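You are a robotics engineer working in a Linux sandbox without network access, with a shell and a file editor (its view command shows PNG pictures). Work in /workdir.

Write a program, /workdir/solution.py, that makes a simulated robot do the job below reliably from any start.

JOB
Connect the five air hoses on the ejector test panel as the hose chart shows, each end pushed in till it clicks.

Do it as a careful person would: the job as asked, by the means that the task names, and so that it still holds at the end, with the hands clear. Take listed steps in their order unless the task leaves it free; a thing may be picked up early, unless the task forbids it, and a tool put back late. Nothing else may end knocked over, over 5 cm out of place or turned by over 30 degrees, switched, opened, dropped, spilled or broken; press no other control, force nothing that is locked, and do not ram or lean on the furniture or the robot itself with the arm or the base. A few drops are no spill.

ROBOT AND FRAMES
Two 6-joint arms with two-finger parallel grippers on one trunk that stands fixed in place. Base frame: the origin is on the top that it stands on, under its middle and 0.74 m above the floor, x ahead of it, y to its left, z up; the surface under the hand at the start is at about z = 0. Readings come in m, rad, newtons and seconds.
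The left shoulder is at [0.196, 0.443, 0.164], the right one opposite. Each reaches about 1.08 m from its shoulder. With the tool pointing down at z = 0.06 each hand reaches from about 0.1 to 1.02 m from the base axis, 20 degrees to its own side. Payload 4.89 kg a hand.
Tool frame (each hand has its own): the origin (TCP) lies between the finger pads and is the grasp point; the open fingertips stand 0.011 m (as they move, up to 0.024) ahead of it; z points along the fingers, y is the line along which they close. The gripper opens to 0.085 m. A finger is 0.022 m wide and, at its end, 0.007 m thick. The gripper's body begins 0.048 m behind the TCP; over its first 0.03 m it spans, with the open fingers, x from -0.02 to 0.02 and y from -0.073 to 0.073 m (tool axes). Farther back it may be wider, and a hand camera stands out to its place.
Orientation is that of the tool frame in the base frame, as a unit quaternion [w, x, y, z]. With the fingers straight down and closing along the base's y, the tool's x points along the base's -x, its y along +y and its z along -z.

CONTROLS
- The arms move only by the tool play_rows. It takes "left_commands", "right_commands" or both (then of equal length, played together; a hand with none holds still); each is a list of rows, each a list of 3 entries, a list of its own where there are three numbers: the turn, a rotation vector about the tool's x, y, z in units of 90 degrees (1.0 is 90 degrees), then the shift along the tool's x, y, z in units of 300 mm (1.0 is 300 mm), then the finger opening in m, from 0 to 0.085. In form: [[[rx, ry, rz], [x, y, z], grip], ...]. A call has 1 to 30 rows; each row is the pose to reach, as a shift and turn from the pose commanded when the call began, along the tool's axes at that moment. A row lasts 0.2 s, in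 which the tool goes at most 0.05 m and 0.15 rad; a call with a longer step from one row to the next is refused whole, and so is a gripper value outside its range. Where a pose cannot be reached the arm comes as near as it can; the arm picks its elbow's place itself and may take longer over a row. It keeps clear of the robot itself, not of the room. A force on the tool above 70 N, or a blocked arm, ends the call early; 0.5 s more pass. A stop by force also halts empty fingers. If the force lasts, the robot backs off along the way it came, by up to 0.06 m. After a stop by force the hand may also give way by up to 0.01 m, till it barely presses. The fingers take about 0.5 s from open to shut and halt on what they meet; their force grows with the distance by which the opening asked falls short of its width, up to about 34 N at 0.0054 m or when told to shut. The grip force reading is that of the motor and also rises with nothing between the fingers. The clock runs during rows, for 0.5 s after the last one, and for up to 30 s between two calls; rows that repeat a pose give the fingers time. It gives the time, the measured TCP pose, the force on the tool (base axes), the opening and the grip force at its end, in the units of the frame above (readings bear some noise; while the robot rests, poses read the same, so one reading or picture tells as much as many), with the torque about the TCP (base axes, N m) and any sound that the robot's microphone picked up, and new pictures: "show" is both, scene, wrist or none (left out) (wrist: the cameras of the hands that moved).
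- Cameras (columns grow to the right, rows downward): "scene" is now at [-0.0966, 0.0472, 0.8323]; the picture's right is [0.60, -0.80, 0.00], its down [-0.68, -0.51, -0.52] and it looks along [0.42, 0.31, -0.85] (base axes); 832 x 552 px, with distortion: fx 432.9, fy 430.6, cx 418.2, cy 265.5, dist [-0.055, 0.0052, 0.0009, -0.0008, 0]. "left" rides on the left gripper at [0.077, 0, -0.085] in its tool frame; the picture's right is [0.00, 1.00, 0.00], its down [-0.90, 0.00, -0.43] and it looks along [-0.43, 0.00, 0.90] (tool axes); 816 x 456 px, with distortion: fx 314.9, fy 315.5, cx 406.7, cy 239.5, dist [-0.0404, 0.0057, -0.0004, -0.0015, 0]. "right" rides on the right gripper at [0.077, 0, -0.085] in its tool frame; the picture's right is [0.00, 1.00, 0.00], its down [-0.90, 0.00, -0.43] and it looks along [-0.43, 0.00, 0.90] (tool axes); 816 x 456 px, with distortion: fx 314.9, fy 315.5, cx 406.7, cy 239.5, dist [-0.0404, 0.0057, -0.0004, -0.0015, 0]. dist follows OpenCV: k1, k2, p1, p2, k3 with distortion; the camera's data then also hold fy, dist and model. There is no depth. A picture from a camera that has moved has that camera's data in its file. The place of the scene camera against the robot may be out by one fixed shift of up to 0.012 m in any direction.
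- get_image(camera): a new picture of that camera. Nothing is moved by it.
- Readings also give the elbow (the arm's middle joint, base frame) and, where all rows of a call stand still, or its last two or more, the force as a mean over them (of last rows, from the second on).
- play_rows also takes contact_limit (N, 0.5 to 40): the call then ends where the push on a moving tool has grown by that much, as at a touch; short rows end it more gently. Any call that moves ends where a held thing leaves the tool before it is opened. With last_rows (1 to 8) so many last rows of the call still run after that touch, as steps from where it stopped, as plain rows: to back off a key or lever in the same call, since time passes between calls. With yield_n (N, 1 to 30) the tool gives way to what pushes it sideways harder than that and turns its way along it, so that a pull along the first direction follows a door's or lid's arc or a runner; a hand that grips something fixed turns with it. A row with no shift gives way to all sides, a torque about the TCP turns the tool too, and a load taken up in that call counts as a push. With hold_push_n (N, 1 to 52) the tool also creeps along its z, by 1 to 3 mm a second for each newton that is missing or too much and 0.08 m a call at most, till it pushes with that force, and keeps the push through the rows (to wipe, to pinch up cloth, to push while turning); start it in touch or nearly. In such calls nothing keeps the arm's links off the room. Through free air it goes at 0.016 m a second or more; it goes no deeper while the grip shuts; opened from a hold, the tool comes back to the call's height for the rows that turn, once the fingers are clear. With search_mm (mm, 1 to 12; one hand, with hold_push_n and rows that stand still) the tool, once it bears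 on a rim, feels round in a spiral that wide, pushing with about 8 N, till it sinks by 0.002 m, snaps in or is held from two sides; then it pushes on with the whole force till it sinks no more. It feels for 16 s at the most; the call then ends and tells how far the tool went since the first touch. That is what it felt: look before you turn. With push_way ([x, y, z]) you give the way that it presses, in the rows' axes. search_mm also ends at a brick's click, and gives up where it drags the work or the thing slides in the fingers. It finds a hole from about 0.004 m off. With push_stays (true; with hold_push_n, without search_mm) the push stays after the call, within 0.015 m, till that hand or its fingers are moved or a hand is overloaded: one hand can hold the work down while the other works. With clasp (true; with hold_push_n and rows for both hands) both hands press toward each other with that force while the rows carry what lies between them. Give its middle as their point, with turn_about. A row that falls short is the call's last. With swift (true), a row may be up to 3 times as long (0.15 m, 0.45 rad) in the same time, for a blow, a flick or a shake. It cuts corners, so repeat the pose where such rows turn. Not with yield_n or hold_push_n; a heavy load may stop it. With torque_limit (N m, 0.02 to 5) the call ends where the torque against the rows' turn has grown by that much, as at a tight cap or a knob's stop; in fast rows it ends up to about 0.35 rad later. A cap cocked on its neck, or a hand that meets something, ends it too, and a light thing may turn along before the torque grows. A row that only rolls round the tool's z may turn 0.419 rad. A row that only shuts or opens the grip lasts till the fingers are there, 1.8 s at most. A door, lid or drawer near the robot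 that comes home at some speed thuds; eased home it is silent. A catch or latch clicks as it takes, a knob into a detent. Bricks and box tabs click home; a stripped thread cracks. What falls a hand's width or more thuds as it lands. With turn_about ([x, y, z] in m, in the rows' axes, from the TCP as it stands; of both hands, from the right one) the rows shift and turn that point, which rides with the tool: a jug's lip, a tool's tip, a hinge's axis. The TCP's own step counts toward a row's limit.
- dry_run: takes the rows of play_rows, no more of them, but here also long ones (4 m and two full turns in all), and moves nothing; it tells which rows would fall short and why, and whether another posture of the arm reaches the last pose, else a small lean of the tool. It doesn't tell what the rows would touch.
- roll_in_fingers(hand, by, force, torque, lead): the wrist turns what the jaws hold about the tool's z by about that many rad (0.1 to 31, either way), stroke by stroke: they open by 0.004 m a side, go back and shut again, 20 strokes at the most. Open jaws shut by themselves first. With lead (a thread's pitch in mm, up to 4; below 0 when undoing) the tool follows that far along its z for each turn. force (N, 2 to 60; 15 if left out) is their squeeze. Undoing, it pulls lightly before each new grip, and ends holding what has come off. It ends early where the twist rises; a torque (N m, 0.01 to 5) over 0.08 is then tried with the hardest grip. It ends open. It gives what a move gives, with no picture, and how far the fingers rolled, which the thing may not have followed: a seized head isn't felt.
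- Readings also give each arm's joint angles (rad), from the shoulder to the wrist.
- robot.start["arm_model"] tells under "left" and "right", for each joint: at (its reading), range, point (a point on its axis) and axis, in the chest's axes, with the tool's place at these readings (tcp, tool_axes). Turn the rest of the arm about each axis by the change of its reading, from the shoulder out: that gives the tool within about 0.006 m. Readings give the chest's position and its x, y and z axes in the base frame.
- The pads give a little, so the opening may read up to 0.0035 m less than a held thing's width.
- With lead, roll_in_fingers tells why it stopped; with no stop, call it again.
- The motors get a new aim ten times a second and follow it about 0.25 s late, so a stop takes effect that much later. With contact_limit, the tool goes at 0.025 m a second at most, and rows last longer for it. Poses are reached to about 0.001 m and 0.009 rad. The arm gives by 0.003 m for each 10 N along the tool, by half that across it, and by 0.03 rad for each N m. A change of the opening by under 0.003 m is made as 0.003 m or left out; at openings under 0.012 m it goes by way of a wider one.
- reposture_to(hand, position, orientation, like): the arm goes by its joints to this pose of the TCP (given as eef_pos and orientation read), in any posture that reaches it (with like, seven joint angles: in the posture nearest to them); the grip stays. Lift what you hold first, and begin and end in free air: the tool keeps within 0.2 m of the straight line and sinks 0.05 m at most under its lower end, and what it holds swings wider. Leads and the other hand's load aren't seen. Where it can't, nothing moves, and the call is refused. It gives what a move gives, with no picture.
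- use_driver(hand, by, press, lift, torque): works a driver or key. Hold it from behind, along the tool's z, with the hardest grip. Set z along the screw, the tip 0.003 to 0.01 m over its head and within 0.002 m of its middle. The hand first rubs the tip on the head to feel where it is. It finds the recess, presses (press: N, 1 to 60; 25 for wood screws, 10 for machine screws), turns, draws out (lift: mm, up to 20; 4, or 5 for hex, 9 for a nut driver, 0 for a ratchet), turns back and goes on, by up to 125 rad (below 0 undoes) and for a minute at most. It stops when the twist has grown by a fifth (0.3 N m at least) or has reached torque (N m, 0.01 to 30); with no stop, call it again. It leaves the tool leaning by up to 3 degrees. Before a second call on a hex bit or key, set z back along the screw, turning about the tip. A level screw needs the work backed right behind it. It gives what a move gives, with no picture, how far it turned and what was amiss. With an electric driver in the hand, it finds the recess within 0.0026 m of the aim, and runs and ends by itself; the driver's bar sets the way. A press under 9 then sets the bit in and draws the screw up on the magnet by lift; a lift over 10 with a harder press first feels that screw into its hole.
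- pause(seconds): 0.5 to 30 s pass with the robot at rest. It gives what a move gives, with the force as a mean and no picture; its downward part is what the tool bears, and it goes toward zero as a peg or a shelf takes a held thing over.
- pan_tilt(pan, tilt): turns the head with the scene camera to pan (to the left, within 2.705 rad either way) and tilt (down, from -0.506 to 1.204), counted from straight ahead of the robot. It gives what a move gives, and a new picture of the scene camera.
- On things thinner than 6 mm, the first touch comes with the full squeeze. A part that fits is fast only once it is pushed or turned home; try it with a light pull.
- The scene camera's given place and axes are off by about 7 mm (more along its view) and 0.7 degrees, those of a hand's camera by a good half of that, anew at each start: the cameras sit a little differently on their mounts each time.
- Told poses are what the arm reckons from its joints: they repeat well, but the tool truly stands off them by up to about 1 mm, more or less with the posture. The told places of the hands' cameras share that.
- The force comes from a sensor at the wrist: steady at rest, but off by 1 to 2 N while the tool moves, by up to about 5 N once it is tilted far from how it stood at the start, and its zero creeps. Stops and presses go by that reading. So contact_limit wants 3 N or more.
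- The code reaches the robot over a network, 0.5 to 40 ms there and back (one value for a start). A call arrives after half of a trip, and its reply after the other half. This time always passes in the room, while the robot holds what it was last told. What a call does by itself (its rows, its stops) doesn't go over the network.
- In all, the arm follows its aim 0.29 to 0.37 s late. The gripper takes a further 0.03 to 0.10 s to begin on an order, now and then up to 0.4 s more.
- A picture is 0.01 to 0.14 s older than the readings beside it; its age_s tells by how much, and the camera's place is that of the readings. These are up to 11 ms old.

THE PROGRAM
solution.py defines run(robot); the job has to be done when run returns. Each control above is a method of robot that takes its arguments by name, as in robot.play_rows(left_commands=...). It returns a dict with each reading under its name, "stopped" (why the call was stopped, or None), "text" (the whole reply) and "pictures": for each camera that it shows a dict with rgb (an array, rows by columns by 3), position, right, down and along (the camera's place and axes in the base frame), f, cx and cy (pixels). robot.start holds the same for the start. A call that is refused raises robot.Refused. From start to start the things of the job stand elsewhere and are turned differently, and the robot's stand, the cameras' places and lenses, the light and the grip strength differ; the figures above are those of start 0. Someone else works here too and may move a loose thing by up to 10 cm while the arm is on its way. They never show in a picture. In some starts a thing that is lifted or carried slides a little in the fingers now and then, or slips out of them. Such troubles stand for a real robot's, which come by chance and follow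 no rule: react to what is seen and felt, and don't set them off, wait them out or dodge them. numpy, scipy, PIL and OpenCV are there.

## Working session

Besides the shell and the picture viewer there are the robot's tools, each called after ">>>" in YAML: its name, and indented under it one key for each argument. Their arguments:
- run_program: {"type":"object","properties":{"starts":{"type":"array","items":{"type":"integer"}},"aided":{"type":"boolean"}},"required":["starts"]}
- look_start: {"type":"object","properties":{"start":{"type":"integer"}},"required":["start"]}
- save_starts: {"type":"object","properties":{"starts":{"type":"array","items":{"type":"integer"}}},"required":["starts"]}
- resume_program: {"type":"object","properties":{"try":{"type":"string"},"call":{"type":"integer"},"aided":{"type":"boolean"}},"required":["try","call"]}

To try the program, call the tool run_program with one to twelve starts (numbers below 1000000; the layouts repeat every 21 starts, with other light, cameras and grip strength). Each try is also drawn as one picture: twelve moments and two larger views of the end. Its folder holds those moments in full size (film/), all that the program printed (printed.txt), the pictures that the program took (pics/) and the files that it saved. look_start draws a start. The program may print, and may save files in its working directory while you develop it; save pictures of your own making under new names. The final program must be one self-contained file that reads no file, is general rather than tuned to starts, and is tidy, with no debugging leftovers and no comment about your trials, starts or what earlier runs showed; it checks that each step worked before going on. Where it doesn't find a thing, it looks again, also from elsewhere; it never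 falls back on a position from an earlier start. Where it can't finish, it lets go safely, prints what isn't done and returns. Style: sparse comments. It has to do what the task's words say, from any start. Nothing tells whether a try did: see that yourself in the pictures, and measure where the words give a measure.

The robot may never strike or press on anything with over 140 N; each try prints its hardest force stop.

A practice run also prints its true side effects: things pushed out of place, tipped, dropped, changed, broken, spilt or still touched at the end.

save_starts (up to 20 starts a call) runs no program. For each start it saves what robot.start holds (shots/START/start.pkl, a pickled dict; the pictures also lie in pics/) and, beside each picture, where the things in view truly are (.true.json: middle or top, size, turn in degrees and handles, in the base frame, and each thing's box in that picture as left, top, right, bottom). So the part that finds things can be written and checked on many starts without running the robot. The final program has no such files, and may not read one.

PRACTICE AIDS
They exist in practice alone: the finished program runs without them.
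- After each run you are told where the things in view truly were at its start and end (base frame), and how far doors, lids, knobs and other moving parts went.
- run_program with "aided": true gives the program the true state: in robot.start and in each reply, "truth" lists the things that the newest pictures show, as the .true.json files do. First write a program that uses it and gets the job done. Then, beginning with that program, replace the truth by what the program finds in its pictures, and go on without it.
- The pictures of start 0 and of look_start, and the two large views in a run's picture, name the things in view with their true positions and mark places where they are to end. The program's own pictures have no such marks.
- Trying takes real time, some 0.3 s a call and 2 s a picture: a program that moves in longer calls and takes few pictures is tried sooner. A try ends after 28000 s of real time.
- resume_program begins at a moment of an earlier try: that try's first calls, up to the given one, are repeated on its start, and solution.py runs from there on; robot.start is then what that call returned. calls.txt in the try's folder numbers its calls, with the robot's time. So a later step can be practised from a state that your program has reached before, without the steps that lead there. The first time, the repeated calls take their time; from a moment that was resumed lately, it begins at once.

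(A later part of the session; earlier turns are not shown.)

```bash
cd /workdir; cat src/a_geom.py
```

```text
"""Connects the five air hoses of the ejector test panel, with the left arm and its camera."""
import collections
import contextlib
import copy
import functools
import itertools

import cv2
import numpy as np
from scipy import ndimage
from scipy.optimize import least_squares
from scipy.sparse import coo_matrix
from scipy.sparse.csgraph import dijkstra
from scipy.spatial import cKDTree
from scipy.spatial.transform import Rotation

UP = np.array([0.0, 0.0, 1.0])

# The panel's frame lies on the table under port P, x toward the chart.
PORTS = {
    "P": (0.0, 0.0, 0.060), "AIR": (0.023, 0.085, 0.0645),
    "1A": (-0.05, 0.024, 0.060), "LEFT OUT": (-0.025, 0.135, 0.054),
    "2A": (-0.05, -0.024, 0.060), "RIGHT OUT": (-0.025, -0.135, 0.054),
    "1B": (-0.1, 0.024, 0.060), "LEFT BACK": (-0.095, 0.135, 0.054),
    "2B": (-0.1, -0.024, 0.060), "RIGHT BACK": (-0.095, -0.135, 0.054),
}

Hose = collections.namedtuple("Hose", "colour ports")
End = collections.namedtuple("End", "colour centre axis")

# Places along a hose end, from its middle toward its tip.
TIP, FRONT, CHAMFER, REAR, FERRULE = 0.018, 0.008, -0.016, -0.019, -0.025
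SLEEVE_R, HOSE_R, HOSE_LENGTH, HOME_DEPTH = 0.0065, 0.003, 0.22, 0.009


def dot(a, b):
    return (a * b).sum(-1)


def norm(v):
    return np.linalg.norm(v, axis=-1)


def unit(v):
    v = np.asarray(v, float)
    return v / np.maximum(norm(v), 1e-12)[..., None]


def across(v, axis):
    return unit(v - axis * dot(v, axis)[..., None])


def heading(angle):
    return np.stack([np.cos(angle), np.sin(angle), np.zeros_like(angle)], -1)


def azimuth(v):
    return np.arctan2(v[..., 1], v[..., 0])


def wrap(angle):
    return (angle + np.pi) % (2 * np.pi) - np.pi


def rotation(vector):
    return Rotation.from_rotvec(vector).as_matrix()


def turned_about(points, angles):
    return points @ rotation(np.outer(angles, UP)).swapaxes(1, 2)


def turn_between(R0, R1):
    return Rotation.from_matrix(R0.T @ R1).as_rotvec()


def axes(x, z):
    return np.stack([x, np.cross(z, x), z], -1)


def chain(poses, step, turn):
    """Short steps through poses; the first pose is left out."""
    steps = []
    for (p0, R0), (p1, R1) in zip(poses, poses[1:]):
        d = turn_between(R0, R1)
        n = max(1, int(np.ceil(max(norm(p1 - p0) / step, norm(d) / turn))))
        steps += [(p0 + (p1 - p0) * k / n, R0 @ rotation(d * k / n)) for k in range(1, n + 1)]
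    return steps


def to_segment(points, a, b):
    d = b - a
    t = np.clip(dot(points - a, d) / np.maximum(dot(d, d), 1e-12), 0, 1)
    return norm(points - a - d * t[..., None])


# ---------------------------------------------------------------- the left arm

BASE = np.array([0.06, 0.42, 0.164])
UPPER_ARM, FOREARM, WRIST_SIDE, WRIST, HAND = 0.425, 0.392, 0.134, 0.1, 0.2421
JOINT_LOW = np.array([-2.2, -0.85, 0.3, -1.05, 0.35, -3.0])
JOINT_HIGH = np.array([1.25, 1.7, 2.8, 4.65, 2.8, 3.0])
CAMERA_AT = np.array([0.077, 0.0, -0.085])
CAMERA_LEAN = 0.445
FINGERTIP, FINGER_HALF = 0.024, 0.011


def links(q):
    q = np.asarray(q, float)
    out, side = heading(-q[..., 0]), heading(-q[..., 0] - np.pi / 2)

    def lean(a):
        return out * np.sin(a)[..., None] + UP * np.cos(a)[..., None]

    elbow = BASE + UPPER_ARM * lean(q[..., 1])
    wrist1 = elbow + FOREARM * lean(q[..., 1] + q[..., 2])
    pitch = q[..., 1] + q[..., 2] - q[..., 3]
    u = lean(pitch + np.pi / 2)
    z = side * np.cos(q[..., 4:5]) - lean(pitch) * np.sin(q[..., 4:5])
    x = np.cross(z, u) * np.sin(q[..., 5:6]) - u * np.cos(q[..., 5:6])
    wrist2 = wrist1 + WRIST_SIDE * side
    return {"side": side, "u": u, "elbow": elbow, "wrist1": wrist1, "wrist2": wrist2,
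            "p": wrist2 + WRIST * u + HAND * z, "R": axes(x, z)}


def forward(q):
    parts = links(q)
    return parts["p"], parts["R"]


def inverse(p, R):
    """Joint angles for poses; NaN where a pose is out of reach."""
    x, z = R[..., 0], R[..., 2]
    w = p - HAND * z - BASE
    reach = norm(w[..., :2])
    with np.errstate(invalid="ignore", divide="ignore"):
        yaw = azimuth(w) + np.arcsin(WRIST_SIDE / reach)
        out, side = heading(yaw), heading(yaw - np.pi / 2)
        pitch = np.arctan2(-dot(z, out), -z[..., 2])
        u = out * np.cos(pitch)[..., None] - UP * np.sin(pitch)[..., None]
        v = w - WRIST * u
        bend = np.arccos((dot(v, out) ** 2 + v[..., 2] ** 2 - UPPER_ARM ** 2 - FOREARM ** 2)
                         / (2 * UPPER_ARM * FOREARM))
        lift = np.arctan2(dot(v, out), v[..., 2]) - np.arctan2(
            FOREARM * np.sin(bend), UPPER_ARM + FOREARM * np.cos(bend))
        q = np.stack([-yaw, lift, bend, wrap(lift + bend - pitch - 1.8) + 1.8,
                      np.arccos(np.clip(dot(z, side), -1, 1)),
                      np.arctan2(dot(x, np.cross(z, u)), -dot(x, u))], -1)
        good = ((q > JOINT_LOW) & (q < JOINT_HIGH)).all(-1) & (reach > 0.175)
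    return np.where(good[..., None], q, np.nan)


def hand_balls(opening):
    """Balls (x, y, z, radius) that cover the hand; the first twelve are the pads."""
    h = opening / 2
    tip = FINGERTIP - 0.013 * (max(opening - 0.02, 0) / 0.065) ** 2
    balls = [(x, s * (h + 0.0035), tip - z, 0.0037)
             for z in (0.003, 0.017, 0.033) for s in (-1, 1) for x in (-0.008, 0.008)]
    for s in (-1, 1):
        balls += [(0, s * (h + 0.01), tip - 0.028, 0.01), (0, s * (h + 0.014), tip - 0.046, 0.015),
                  (0, s * (h / 2 + 0.034), -0.04, 0.016), (0, s * 0.052, -0.06, 0.017),
                  (0, s * 0.05, -0.08, 0.016), (0, s * 0.014, -0.045, 0.021), (0, s * 0.02, -0.075, 0.026)]
    balls += [(0, 0, z, 0.041) for z in (-0.11, -0.14, -0.17)]
    balls += [(0.083, 0, -0.096, 0.021), (0.058, 0, -0.115, 0.014),
              (-0.05, 0, -0.1, 0.021), (-0.05, 0, -0.117, 0.021)]
    return np.array(balls)


def body_balls(parts, opening):
    """Centres and radii of balls over the hand, then the wrist (nine), then the rest of the arm."""
    side, u, z, elbow = parts["side"], parts["u"], parts["R"][..., 2], parts["elbow"]
    rods = [(parts["p"] - 0.2 * z, parts["p"] - 0.262 * z, 0.046, 3),
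            (parts["wrist2"] - 0.025 * u, parts["wrist2"] + 0.06 * u, 0.046, 3),
            (parts["wrist1"] - 0.02 * side, parts["wrist1"] + 0.09 * side, 0.046, 3),
            (parts["wrist1"], elbow, 0.046, 7), (elbow, elbow + 0.15 * side, 0.066, 3)]
    hand = hand_balls(opening)
    arm = np.stack([a + (b - a) * t for a, b, _, n in rods for t in np.linspace(0, 1, n)], -2)
    return (np.concatenate([parts["p"][..., None, :] + hand[:, :3] @ parts["R"].swapaxes(-1, -2), arm], -2),
            np.r_[hand[:, 3], [r for _, _, r, n in rods for _ in range(n)]])


def to_upper_arm(points, parts):
    """Distance from the base, the shoulder and the upper arm."""
    side, elbow = parts["side"][..., None, :], parts["elbow"][..., None, :]
    return np.minimum(np.minimum(to_segment(points, BASE + 0.138 * side, elbow + 0.138 * side) - 0.052,
                                 to_segment(points, BASE, BASE + 0.15 * side) - 0.065),
                      to_segment(points, BASE * [1, 1, 0], BASE + 0.02 * UP) - 0.075)


# ---------------------------------------------------------------- the room

# Boxes in the panel's frame: x from, x to, y from, y to, top.
PANEL_BOXES = [
    (-0.156, 0.053, -0.179, 0.179, 0.009), (-0.135, 0.02, -0.048, 0.048, 0.047),
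    (-0.138, -0.01, 0.12, 0.15, 0.041), (-0.138, -0.01, -0.15, -0.12, 0.041),
    (-0.14, -0.125, 0.113, 0.157, 0.041), (-0.14, -0.125, -0.157, -0.113, 0.041),
    (0.003, 0.043, 0.065, 0.105, 0.052), (0.04, 0.075, 0.075, 0.095, 0.04),
]
TRAY_BOX = (-0.3, 0.08, -0.9, -0.495, 0.07)
LEFT_WALL, BACK_WALL = 0.396, 0.38
CHART_FOOT, CHART_HALF, CHART_TOP, CHART_LEAN, CHART_SCALE = 0.172, 0.23, 0.268, 0.6, 1.11


class Room:
    def __init__(self, origin, yaw=0.0):
        self.origin, self.yaw = np.asarray(origin, float), yaw
        self.R = rotation(UP * yaw)
        self.plugged = {}
        self.hoses = {}
        self.swing_limit = -np.pi

    def with_hose(self, points):
        """The same room, in which the shoulder may not swing into a hose that will lie along points."""
        first_joint = np.arange(JOINT_LOW[0], JOINT_HIGH[0], 0.02)
        gap = to_segment(points, BASE, BASE + 0.158 * heading(-first_joint[:, None] - np.pi / 2)).min(1)
        room = copy.copy(self)
        if gap.min() < 0.047:
            room.swing_limit = first_joint[gap < 0.066].max(initial=self.swing_limit)
        return room

    def without(self, hose):
        room = copy.copy(self)
        room.plugged = {port: colour for port, colour in self.plugged.items() if port not in hose.ports}
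        room.hoses = {other: points for other, points in self.hoses.items() if other != hose}
        return room

    def place(self, local):
        return self.origin + np.asarray(local) @ self.R.T

    def local(self, points):
        return (points - self.origin) @ self.R

    def port(self, name):
        return self.place(PORTS[name])

    def to_panel(self, points, plugs=True):
        v = self.local(points)
        x, y, z = v[..., 0], v[..., 1], v[..., 2]
        best = np.full(x.shape, 1.0)
        for x0, x1, y0, y1, top in PANEL_BOXES + [TRAY_BOX]:
            dx, dy = np.maximum(x0 - x, x - x1), np.maximum(y0 - y, y - y1)
            best = np.minimum(best, outside(dx, dy, z - top))
        for name, (px, py, top) in PORTS.items():
            r = np.hypot(x - px, y - py)
            best = np.minimum(best, outside(r - 0.0085, z - top))
            if plugs and name in self.plugged:
                best = np.minimum(best, outside(r - SLEEVE_R, z - top - 0.034))
        return best

    def to_walls(self, points):
        v = self.local(points)
        x, y, z = v[..., 0], v[..., 1], v[..., 2]
        face = (CHART_FOOT - x) * np.cos(CHART_LEAN) + z * np.sin(CHART_LEAN)
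        chart = np.maximum(outside(face, np.abs(y) - CHART_HALF), z - CHART_TOP)
        mast = outside(np.hypot(points[..., 0] + 0.02, points[..., 1]) - 0.11, points[..., 2] - 0.95)
        return np.minimum.reduce([chart, mast, LEFT_WALL - y, BACK_WALL - x])

    def clearance(self, q, opening):
        """Room to spare, beyond each part's margin, for each row of joint angles."""
        q = np.asarray(q, float)
        result = np.full(q.shape[:-1], -1.0)
        valid = ~np.isnan(q).any(-1)
        if not valid.any():
            return result
        parts = links(q[valid])
        centres, radii = body_balls(parts, opening)
        n = len(hand_balls(opening))
        margin = np.r_[np.full(12, 0.001), np.full(n - 12, 0.003), np.full(len(radii) - n, 0.01)]
        table = centres[..., 2] - self.origin[2] - radii
        table[:, :12] = np.where(table[:, :12] > 0.0008, 0.05, table[:, :12])
        spare = np.minimum(np.minimum(self.to_panel(centres), self.to_walls(centres) - 0.003) - radii, table)
        own = to_upper_arm(centres[:, :n + 9], parts) - radii[:n + 9]
        fore = to_segment(centres[:, :n], parts["elbow"][:, None], parts["wrist1"][:, None]) - 0.045 - radii[:n]
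        result[valid] = np.minimum.reduce([(spare - margin).min(1), own.min(1) - 0.022, fore.min(1) - 0.012,
                                           0.16 * (q[valid][:, 0] - self.swing_limit)])
        return result

    def to_hoses(self, points, hoses=None):
        cloud = np.concatenate([np.full((1, 3), 9.0), *(self.hoses.values() if hoses is None else hoses)])
        return np.minimum(cKDTree(cloud).query(points, distance_upper_bound=0.1)[0], 0.1) - HOSE_R

    def brushing(self, q, opening, hoses=None, shoulder=True):
        """How far the arm would come into the margin around the hoses."""
        parts = links(np.nan_to_num(q))
        centres, radii = body_balls(parts, opening)
        depth = (radii[:-10] + 0.004 - self.to_hoses(centres[..., :-10, :], hoses)).max(-1)
        return np.maximum(depth, self.shouldering(np.nan_to_num(q)[..., 0], hoses) if shoulder else 0)

    def shouldering(self, first_joint, hoses=None):
        return np.maximum(0.038 - 0.5 * self.to_hoses(BASE + 0.15 * heading(-first_joint - np.pi / 2), hoses), 0)

    def route(self, start, goal, opening, floor=0.0):
        """A free path in joint space, with the TCP above floor; None if there is none."""
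        slack = min(0.0, *self.clearance(np.array([start, goal]), opening)) - 1e-4
        low = min(floor, forward(start)[0][2], forward(goal)[0][2]) - 0.01

        def free(a, b):
            q = np.linspace(a, b, int(np.abs(b - a).max() / 0.04) + 2)
            return (forward(q)[0][:, 2].min() >= low and self.clearance(q, opening).min() >= slack
                    and self.brushing(q, opening, shoulder=False).max() <= touch)

        touch = self.brushing(np.array([start, goal]), opening, shoulder=False).max() + 0.002
        if free(start, goal):
            return [start, goal]
        random = np.random.default_rng(0)
        for spread in np.linspace(0.1, 0.9, 300):
            vias = [start + (goal - start) * t + random.normal(0, spread, 6) * [0.6, 0.6, 0.6, 1, 0.6, 0.6]
                    for t in ([0.5] if random.random() < 0.5 else [0.2, 0.8])]
            path = [start] + [np.clip(v, JOINT_LOW, JOINT_HIGH) for v in vias] + [goal]
            if all(free(a, b) for a, b in zip(path, path[1:])):
                return path
        return None


def outside(*gaps):
    """Signed distance from a body, given the signed gaps to its perpendicular faces."""
    return np.sqrt(sum(np.maximum(g, 0) ** 2 for g in gaps)) + np.minimum(np.maximum.reduce(gaps), 0)


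def camera_pose(eye, target, away, above=0.0):
    """The tool pose whose camera looks from eye at target, with the fingers toward away."""
    along = unit(np.asarray(target, float) - eye)
    down = across(np.asarray(away, float), along)
    c, s = np.cos(CAMERA_LEAN - above), np.sin(CAMERA_LEAN - above)
    R = axes(-along * s - down * c, along * c - down * s)
    return eye - R @ CAMERA_AT, R
```

```bash
cd /workdir; cat src/d_find.py; cat dev/hooks.py dev/force1.py dev/force2.py dev/insp.py
```

```text
# ---------------------------------------------------------------- finding hoses

MIDDLE = (FRONT + REAR) / 2
PATCH = np.stack(np.meshgrid(*[np.arange(-0.036, 0.0361, 0.0015)] * 2), -1).reshape(-1, 2)
PATCH = PATCH[norm(PATCH) < 0.036]


def square_to(axis):
    u = across(np.eye(3)[np.abs(axis).argmin()], axis)
    return np.array([u, np.cross(axis, u)])


def blobs(view, colour):
    """Rays to the thick spots of a colour, with the depth that each would have as a sleeve."""
    thickness = cv2.distanceTransform(view.mask(colour).astype(np.uint8), cv2.DIST_L2, 5)
    peaks = np.argwhere((thickness >= ndimage.maximum_filter(thickness, 9)) & (thickness > 3.8) & (thickness < 30))
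    taken, found = np.zeros(thickness.shape, bool), []
    for v, u in sorted(peaks, key=lambda at: -thickness[at[0], at[1]]):
        if taken[v, u]:
            continue
        size = thickness[v, u]
        top, left = max(v - int(3.5 * size), 0), max(u - int(3.5 * size), 0)
        window = np.s_[top:v + int(3.5 * size) + 1, left:u + int(3.5 * size) + 1]
        labels = ndimage.label(thickness[window] > 0.72 * size, np.ones((3, 3)))[0]
        core = labels == labels[v - top, u - left]
        taken[window] |= core
        if core.sum() < 3 * size * size:
            row, column = ndimage.center_of_mass(core)
            found.append((view.rays([left + column, top + row])[0], view.f * SLEEVE_R / size))
    return found


@functools.cache
def stencils():
    """Parts of PATCH (sleeve, hose, around, ahead) for sleeves at 48 turns and 10 slants."""
    turn, slant = np.divmod(np.arange(480), 10)
    way = heading(turn * np.pi / 24)[:, :2]
    along, aside = way @ PATCH.T, (way[:, ::-1] * [1, -1]) @ PATCH.T
    short, steep = np.cos(slant * np.pi / 18)[:, None], np.sin(slant * np.pi / 18)[:, None]

    def rod(start, stop, radius):
        bulge = steep * np.sqrt(np.maximum(radius ** 2 - aside ** 2, 0))
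        return ((np.abs(aside) < radius) & (along > (start - MIDDLE) * short - bulge)
                & (along < (stop - MIDDLE) * short + bulge))

    body = rod(REAR - 0.002, FRONT + 0.002, 0.0082)
    return np.array([rod(REAR + 0.002, FRONT - 0.001, 0.0056), rod(FERRULE - 0.012, FERRULE - 0.002, 0.0025),
                     rod(REAR - 0.005, TIP + 0.003, 0.0125) & ~body & ~rod(-0.06, REAR, 0.0055),
                     rod(FRONT, TIP + 0.012, 0.003) & ~body], np.float32)


def likeness(view, colour, middle, trial_axes):
    """For each axis, how much the picture looks like a sleeve there; NaN if it is out of sight."""
    ray = unit(middle - view.eye)
    plane, parts = square_to(ray), stencils()
    shown = view.shows(colour, middle + PATCH @ plane).astype(np.float32)
    seen = parts @ np.isfinite(shown).astype(np.float32)
    score = np.array([0.8, 0.2, -1.2, -0.2]) @ (parts @ np.nan_to_num(shown) / np.maximum(seen, 3))
    score[seen[0] < 0.6 * parts[0].sum(1)] = np.nan
    turn = np.rint(azimuth(trial_axes @ plane.T) * 24 / np.pi) % 48
    slant = np.rint(np.arcsin(np.minimum(np.abs(trial_axes @ ray), 1)) * 18 / np.pi)
    return score[(10 * turn + slant).astype(int)]


def outline(view, centre, axis):
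    """Points of a sleeve (along, across, across) on its outline in the picture, with their normals."""
    ring = circle(1.0, 32)[:, :2]
    body = np.concatenate([np.c_[np.full(32, s), ring * r] for s, r in (
        (FRONT, SLEEVE_R - 0.0006), (FRONT - 0.0006, SLEEVE_R), (CHAMFER, SLEEVE_R), (REAR, 0.0048))])
    frame = np.vstack([axis, square_to(axis)])
    pixels = view.project(centre + body @ frame)
    hull = cv2.convexHull(pixels.astype(np.float32), returnPoints=False)[:, 0]
    edges = np.roll(pixels[hull], -1, 0) - pixels[hull]
    run = np.r_[0, np.cumsum(norm(edges))]
    spots = np.arange(0, run[-1], max(run[-1] / 70, 1.0))
    k = np.searchsorted(run, spots, "right") - 1
    t = ((spots - run[k]) / norm(edges)[k])[:, None]
    points = body[hull[k]] * (1 - t) + body[np.roll(hull, -1)[k]] * t
    normals = unit(edges[k][:, ::-1] * [1, -1])
    at = view.project(centre + points @ frame)
    normals *= np.sign(dot(normals, at - pixels.mean(0)))[:, None]
    scale = view.f / view.depth(centre)
    tip, front, rear, tail = view.project(centre + np.outer([TIP, FRONT, REAR, FERRULE - 0.01], axis))
    clear = (to_segment(at, tip, front) > 0.0034 * scale) & (to_segment(at, rear, tail) > 0.005 * scale)
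    return points[clear] @ frame, normals[clear]


def fit_end(views, end):
    """Fits a sleeve's outline to the pictures; also gives the share of it that each one confirms."""
    centre, axis = end.centre, end.axis
    stains = [view.stain(end.colour) for view in views]
    for reach in (0.003, 0.002, 0.0015, 0.001, 0.001):
        tilts, slopes, errors, weights, owners = square_to(axis), [], [], [], []
        for index, (view, stain) in enumerate(zip(views, stains)):
            points, normals = outline(view, centre, axis)
            seen = ~np.isnan(view.shows(end.colour, centre + points))
            points, normals = points[seen], normals[seen]
            pixels, scale = view.project(centre + points), view.f / view.depth(centre)
            steps = np.linspace(-1, 1, 31) * max(reach * scale, 2.0)
            probes = pixels[:, None] + normals[:, None] * steps[:, None]
            drop = np.nan_to_num(sample(stain, probes - 0.6 * normals[:, None])
                                 - sample(stain, probes + 0.6 * normals[:, None]))
            peak = drop.max(1, initial=0)
            top = np.maximum(drop - 0.75 * peak[:, None], 0) + 1e-9
            moves = [np.broadcast_to(e, points.shape) for e in np.eye(3)] + [np.cross(t, points) for t in tilts]
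            shifts = [dot(view.project(centre + points + 1e-4 * m) - pixels, normals) / 1e-4 for m in moves]
            slopes.append(np.stack(shifts + [np.full(len(points), k == index) for k in range(len(views))], -1))
            errors.append(top @ steps / top.sum(1))
            weights.append(np.clip(peak / 8 - 0.5, 0, 1))
            owners.append(np.full(len(points), index))
        J, e, w, owners = (np.concatenate(v) for v in (slopes, errors, weights, owners))
        # The unknowns: a shift, a tilt, and how far each picture's blur swells the outline.
        prior = np.diag(np.r_[np.full(3, 1e5), np.full(2, 10.0), np.full(len(views), 1.0)])
        x = np.zeros(len(prior))
        for softness in (3.0, 1.5, 0.8, 0.5, 0.5):
            robust = w / (1 + ((e - J @ x) / softness) ** 2) ** 2
            x = np.linalg.solve((J.T * robust) @ J + prior, (J.T * robust) @ e)
        centre, axis = centre + x[:3], rotation(x[3:5] @ tilts) @ axis
    agrees = (np.abs(e - J @ x) < 0.6) & (w > 0.5) & (np.abs(x[5 + owners]) < 1.3)
    return End(end.colour, centre, axis), [agrees[owners == i].sum() / max((owners == i).sum(), 25)
                                           for i in range(len(views))]


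def judge(views, end):
    middle = end.centre + MIDDLE * end.axis
    return np.array([likeness(view, end.colour, middle, end.axis[None])[0] for view in views])


def has_metal(view, end):
    """Whether the ferrule or the stem shows bright beside a black sleeve."""
    def gray(places):
        points = end.centre + np.outer(places, end.axis)[:, None] + circle(0.0015, 5)[:, :2] @ square_to(end.axis)
        return sample(view.gray, view.project(points), 0.0)

    dark = np.median(gray(np.linspace(CHAMFER, FRONT, 9)))
    return max(gray([-0.021, -0.023]).max(), gray([0.012, 0.015]).max()) > 1.5 * dark + 35


def guess_sleeves(views, colour, room):
    """Places, best first, where a thick spot in one view meets the same colour in the others."""
    guesses, disc = [], PATCH[norm(PATCH) < 0.0065]
    for view in views:
        for ray, depth in blobs(view, colour):
            points = view.eye + np.outer(np.arange(0.65 * depth, 1.7 * depth, 0.002) / (ray @ view.R[:, 2]), ray)
            possible = ((points[:, 2] > 0.001) & (points[:, 2] < 0.25) & (room.to_panel(points, plugs=False) > 0.002)
                        & (room.to_walls(points) > -0.03) & (norm((points - BASE)[:, :2]) > 0.075))
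            support = np.zeros(len(points))
            for other in views:
                toward = unit(points[len(points) // 2] - other.eye)
                if toward @ ray < 0.99 and possible.any():
                    support += np.nan_to_num(other.shows(colour, points[:, None] + disc @ square_to(toward))).mean(1)
            smooth = ndimage.gaussian_filter1d(support, 1.5) * possible
            peaks = np.flatnonzero((smooth >= ndimage.maximum_filter1d(smooth, 15)) & (support > 0.65) & possible)
            guesses += [(smooth[k], points[k]) for k in peaks]
    return [place for _, place in sorted(guesses, key=lambda guess: -guess[0])]


def find_ends(views, colour, room):
    """The hose ends that at least two of the views show."""
    trial_axes, tried, ends = directions(400), [], []
    for middle in guess_sleeves(views, colour, room):
        if any(norm(middle - e.centre) < 0.016 for e in ends) or any(norm(middle - m) < 0.003 for m in tried):
            continue
        tried.append(middle)
        scores = np.array([likeness(view, colour, middle, trial_axes) for view in views])
        best = np.maximum(np.nan_to_num(scores) - 0.25, 0).sum(0).argmax()
        witnesses = [view for view, score in zip(views, scores[:, best]) if score > 0.35]
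        if len(witnesses) < 2:
            continue
        end, shares = fit_end(witnesses, End(colour, middle - MIDDLE * trial_axes[best], trial_axes[best]))
        scores = judge(views, end)
        flipped = End(colour, end.centre + 2 * MIDDLE * end.axis, -end.axis)
        if np.nansum(judge(witnesses, flipped)) > np.nansum(judge(witnesses, end)):
            end, shares = fit_end(witnesses, flipped)
            scores = judge(views, end)
        if (sorted(shares)[-2] > 0.65 and (scores > 0.6).sum() >= max(2, (scores < 0.2).sum())
                and all(norm(end.centre - e.centre) > 0.011 for e in ends)
                and room.to_panel(end.centre, plugs=False) > 0.004
                and (colour != "black" or sum(has_metal(view, end) for view in witnesses) >= 2)):
            ends.append(end)
    return ends


def arch(one, other, n=24):
    """The line that a hose would take between two ends."""
    a, b = one.centre + FERRULE * one.axis, other.centre + FERRULE * other.axis
    t = np.linspace(0, 1, 200)[:, None]
    for pull in np.arange(0.03, 0.2, 0.005):
        curve = ((1 - t) ** 3 * a + 3 * t * (1 - t) ** 2 * (a - pull * one.axis)
                 + 3 * t * t * (1 - t) * (b - pull * other.axis) + t ** 3 * b)
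        run = np.r_[0, np.cumsum(norm(np.diff(curve, axis=0)))]
        if run[-1] > HOSE_LENGTH:
            break
    return curve[np.searchsorted(run, np.linspace(0, 0.999 * run[-1], n))]


def trace(views, root, room):
    """Follows a hose from one end; gives its line, its other end and the share that the pictures confirm."""
    masks = [view.mask(root.colour) for view in views]
    fields = [ndimage.gaussian_filter(ndimage.distance_transform_edt(mask) - ndimage.distance_transform_edt(~mask), 0.7)
              for mask in masks]

    def strays(points, radius):
        inside = np.array([np.where(np.isnan(view.shows(root.colour, points)), np.nan,
                                    sample(field, view.project(points)) * view.depth(points) / view.f)
                           for view, field in zip(views, fields)])
        return np.where(inside > radius + 0.005, np.nan, np.clip(radius - inside, 0, 0.005))

    bends = np.vstack([0 * UP, 0.13 * directions(14), 0.3 * directions(22), 0.55 * directions(22)])
    radii = [HOSE_R] * 24 + [0.004, SLEEVE_R, 0.004]
    lines, ways, costs = (root.centre + FERRULE * root.axis)[None, None], -root.axis[None], np.zeros(1)
    for radius in radii:
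        turned = unit(ways[:, None] + bends)
        points = lines[:, -1:] + HOSE_LENGTH / 24 * turned
        stiffness, weight = (60, 1) if radius == HOSE_R else (200, 2)
        total = costs[:, None] + stiffness * (1 - dot(turned, ways[:, None])) + weight * (
            np.nan_to_num(strays(points, radius), nan=0.0024) ** 2 / 0.0022 ** 2).sum(0)
        total += 3 * (np.minimum(points[..., 2], room.to_panel(points, plugs=False)) < 0)
        order = np.argsort(total, axis=None)[:6000]
        cells = np.rint(np.c_[points.reshape(-1, 3)[order] / 0.002, turned.reshape(-1, 3)[order] / 0.25])
        keep = order[np.sort(np.unique(cells, axis=0, return_index=True)[1])[:500]]
        parent, bend = np.divmod(keep, len(bends))
        lines = np.concatenate([lines[parent], points[parent, bend][:, None]], 1)
        ways, costs = turned[parent, bend], total[parent, bend]
    best = lines[0]
    axis = unit(best[-1] - best[-4])
    confirmed = (strays(best[1:], np.array(radii)) < 0.003).sum(0) >= 2
    fine = np.stack([np.interp(np.linspace(0, 24, 73), np.arange(25), v) for v in best[:25].T], -1)
    return fine, End(root.colour, best[-4] - FERRULE * axis, axis), confirmed.mean()


def lying_hoses(views, room):
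    """Points of the table that hoses cover."""
    grid = np.stack(np.meshgrid(np.arange(-0.38, 0.36, 0.002), np.arange(-0.49, 0.4, 0.002), [0.004]), -1)
    points = room.place(grid.reshape(-1, 3))
    points = points[(room.to_panel(points) > 0) & (room.to_walls(points) > 0)]
    covered = np.zeros(len(points), bool)
    for colour in ("yellow", "blue", "black"):
        shown = np.array([view.shows(colour, points) for view in views])
        covered |= (shown == 1).sum(0) >= np.maximum(2, 2 * (shown == 0).sum(0) + 1)
    return points[covered]


# ---- dev hooks
import pickle, time, traceback
np.set_printoptions(precision=4, suppress=True, linewidth=200)
DEV = {'n': 0, 'truth': [], 'calls': 0, 't': 0.0}
def fmt(x):
    if isinstance(x, (float, np.floating)): return f'{x:.4f}'
    if isinstance(x, (list, tuple)): return '(' + ', '.join(fmt(v) for v in x) + ')'
    return str(x)
def log(*a):
    with open('log.txt', 'a') as f: print(f"[{DEV['calls']} {DEV['t']:.0f}s p{DEV['n']}]", *[fmt(x) for x in a], file=f)
_listen = Arm.listen
def listen(self, reply):
    DEV['calls'] += 1; DEV['t'] = reply['time_s']
    _listen(self, reply)
    with open('force.txt','a') as f: print(DEV['calls'], reply['time_s'], self.grip, self.width, int('left_mean force' in reply), *self.pose[0], *self.pose[1].ravel(), *self.force, *reply['left_moment'], [fr.name for fr in traceback.extract_stack() if fr.name in ('tour','take','follow','push','seat','present','let_go','recover','rise')][-1:] or ['-'], file=f)
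    keys = ('time_s', 'left_', 'right_', 'chest', 'head', 'left joints', 'right joints')
    odd = [l for l in reply['text'].split('\n') if l.strip() and not l.startswith(keys)]
    odd = [l for l in odd if not l.startswith('stopped')]
    if odd or reply['stopped']: log('      !!', str(reply['stopped'])[:45], odd, self.pose[0], 'F', self.force, 'M', np.array(reply['left_moment']))
    if DEV.get('scene') and self.grip == 0 and 'push' not in [f.name for f in traceback.extract_stack()]:
        pic = self.robot.get_image(camera='scene')['pictures']['scene']['rgb']
        cv2.imwrite(f"s_{DEV['calls']:03d}.png", pic[:, :, ::-1])
        pic = self.robot.get_image(camera='left')['pictures']['left']['rgb']
        cv2.imwrite(f"w_{DEV['calls']:03d}.png", pic[:, :, ::-1])
        log('      at', self.pose[0], 'F', self.force, 'M', np.array(reply['left_moment']), 'q', np.degrees(self.joints).round())
Arm.listen = listen
def look(self):
    r = self.robot.get_image(camera='left')
    DEV['n'] += 1; DEV['calls'] += 1
    pic = dict(r['pictures']['left'])
    DEV['truth'] = [t for t in r.get('truth') or [] if t['name'].endswith('hose end')] + DEV['truth'][:0]
    DEV.setdefault('recent', []).append(DEV['truth'])
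    small = dict(pic); small['rgb'] = cv2.imencode('.png', pic['rgb'])[1]
    pickle.dump(dict(pic=small, pose=self.pose, width=self.width, truth=r.get('truth'), mount=self.mount, origin=self.room.origin, yaw=self.room.yaw,
                     limit=self.room.swing_limit, plugged=dict(self.room.plugged), latched=set(DEV["job"].latched), hoses={tuple(k): v for k, v in self.room.hoses.items()}, joints=self.joints, hold=tuple(DEV['job'].hold or ())), open(f"v_{DEV['n']:03d}.pkl", 'wb'))
    return View(pic, self.mount, self.pose, self.width)
Arm.look = look
_init = Job.__init__
def init(self, robot):
    _init(self, robot); DEV['job'] = self
Job.__init__ = init
def truths(colour, n=3):
    return [t for ts in DEV.get('recent', [])[::-1][:n] for t in ts if t['name'].startswith(colour)]
def versus(end):
    ts = [t for t in truths(end.colour) if norm(np.array(t['centre']) - end.centre) < 0.03]
    if not ts: return 'no truth'
    t = ts[0]
    return f"err {np.round(1000 * (end.centre - t['centre']), 1)} yaw {np.degrees(azimuth(end.axis)):.0f}/{t.get('yaw')} tilt {np.degrees(np.arccos(-end.axis[2])):.1f}/{t.get('tilt')}"
def true_flop(job, colour, way):
    c = job.held(colour).centre
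    out = []
    for t in truths(colour, 1):
        d = np.array(t['centre']) - c
        if 0.03 < norm(d) < 0.26: out.append(f"true flop {np.degrees(wrap(azimuth(d) - way - np.pi)):.0f} reach {norm(d[:2]):.3f} dz {d[2]:.3f}")
    return out

_seat, _second, _replug = Job.seat, Job.second_end, Job.replug
def seat(self, *a):
    global FIRM
    DEV['seat'] = DEV.get('seat', 0) + 1
    FIRM = 12.0 if DEV['seat'] in (1, 3) or DEV.pop('weak', False) else 22.0
    if FIRM < 20: log('FORCED weak')
    return _seat(self, *a)
def second(self, hose, first):
    DEV['sec'] = DEV.get('sec', 0) + 1
    if DEV['sec'] == 3:
        self.snags[hose] = 2; DEV['weak'] = True; log('FORCED replug'); return
    _second(self, hose, first)
    if DEV['sec'] == 5:
        self.arm.heard.add('pop'); log('FORCED pop')
Job.seat, Job.second_end = seat, second

_seat, _flop, _carry, _follow = Job.seat, Job.sight_flop, Job.carry_high, Arm.follow
def drop(arm, why):
    log('FORCED drop', why)
    arm.play([], grip=0.03, hold=4); arm.play([], grip=0, hold=3)
def count(k):
    DEV[k] = DEV.get(k, 0) + 1
    return DEV[k]
def seat(self, *a):
    if count('seat') == 6: drop(self.arm, 'over port')
    return _seat(self, *a)
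def flop(self, *a):
    if count('flop') in (1,): drop(self.arm, 'turning place')
    return _flop(self, *a)
def follow(self, poses, limit, carry_on=None):
    if carry_on is None: return _follow(self, poses, limit)
    if count('follow') == 2:
        _follow(self, poses[:len(poses) * 2 // 3], limit, carry_on); drop(self, 'second'); return False
    return _follow(self, poses, limit, carry_on)
Job.seat, Job.sight_flop, Arm.follow = seat, flop, follow
from data import *
g=lib('src/[a-e]_*.py'); globals().update(g)
sets=[]
for f in sorted(glob.glob('/workdir/runs/04[357]_*/log.txt')+glob.glob('/workdir/runs/059*/log.txt')+glob.glob('/workdir/runs/06[01]*/log.txt')):
    run=f.split('/')[-2]
    for n in sorted({int(m) for m in re.findall(r'p(\d+)\]   inspect',open(f).read())}):
        sets.append((run,n))
pickle.dump(sets,open('insp_sets.pkl','wb'))
print(len(sets))
def front(view,end,port):
    toward=unit((view.eye-port)*[1,1,0]); side=np.cross(UP,toward)
    lifts=np.arange(-0.004,0.0101,0.00025)
    rim=end.centre-FRONT*UP+(SLEEVE_R-0.0003)*heading(azimuth(toward)+np.linspace(-0.6,0.6,7))
    pts=rim+lifts[:,None,None]*UP
    if np.isnan(view.shows(end.colour,pts)).any(): return None
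    prof=sample(view.stain(end.colour),view.project(pts)).mean(1)
    gr=ndimage.gaussian_filter1d(prof,2,order=1,mode='nearest')
    k=gr.argmax()
    body=view.shows(end.colour,rim+(lifts[k]+np.array([0.004,0.008,0.012]))[:,None,None]*UP).mean()
    below=view.shows(end.colour,rim+(lifts[k]-0.003)*UP).mean()
    return lifts[k]*1000,gr[k],body,below,unit(view.eye-port)[2]
rows=[]
for run,n in sets:
    views=[load(g,run,k) for k in range(n-3,n+1)]
    room=views[-1].room
    truth=[t for v in views for t in v.truth]
    for port,colour in room.plugged.items():
        end=plugged_end(room,port,colour)
        ts=[t for t in truth if norm(np.array(t['centre'])-end.centre)<0.012]
        tdz=1000*(ts[0]['centre'][2]-PORTS[port][2]-0.009) if ts else np.nan
        bores=[find_bore(v,room.port(port),0.001) is not None for v in views]
        rows.append(dict(run=run,n=n,port=port,colour=colour,tdz=tdz,bores=bores,like=judge(views,end),front=[front(v,end,room.port(port)) for v in views]))
pickle.dump(rows,open('insp_rows.pkl','wb'))
```

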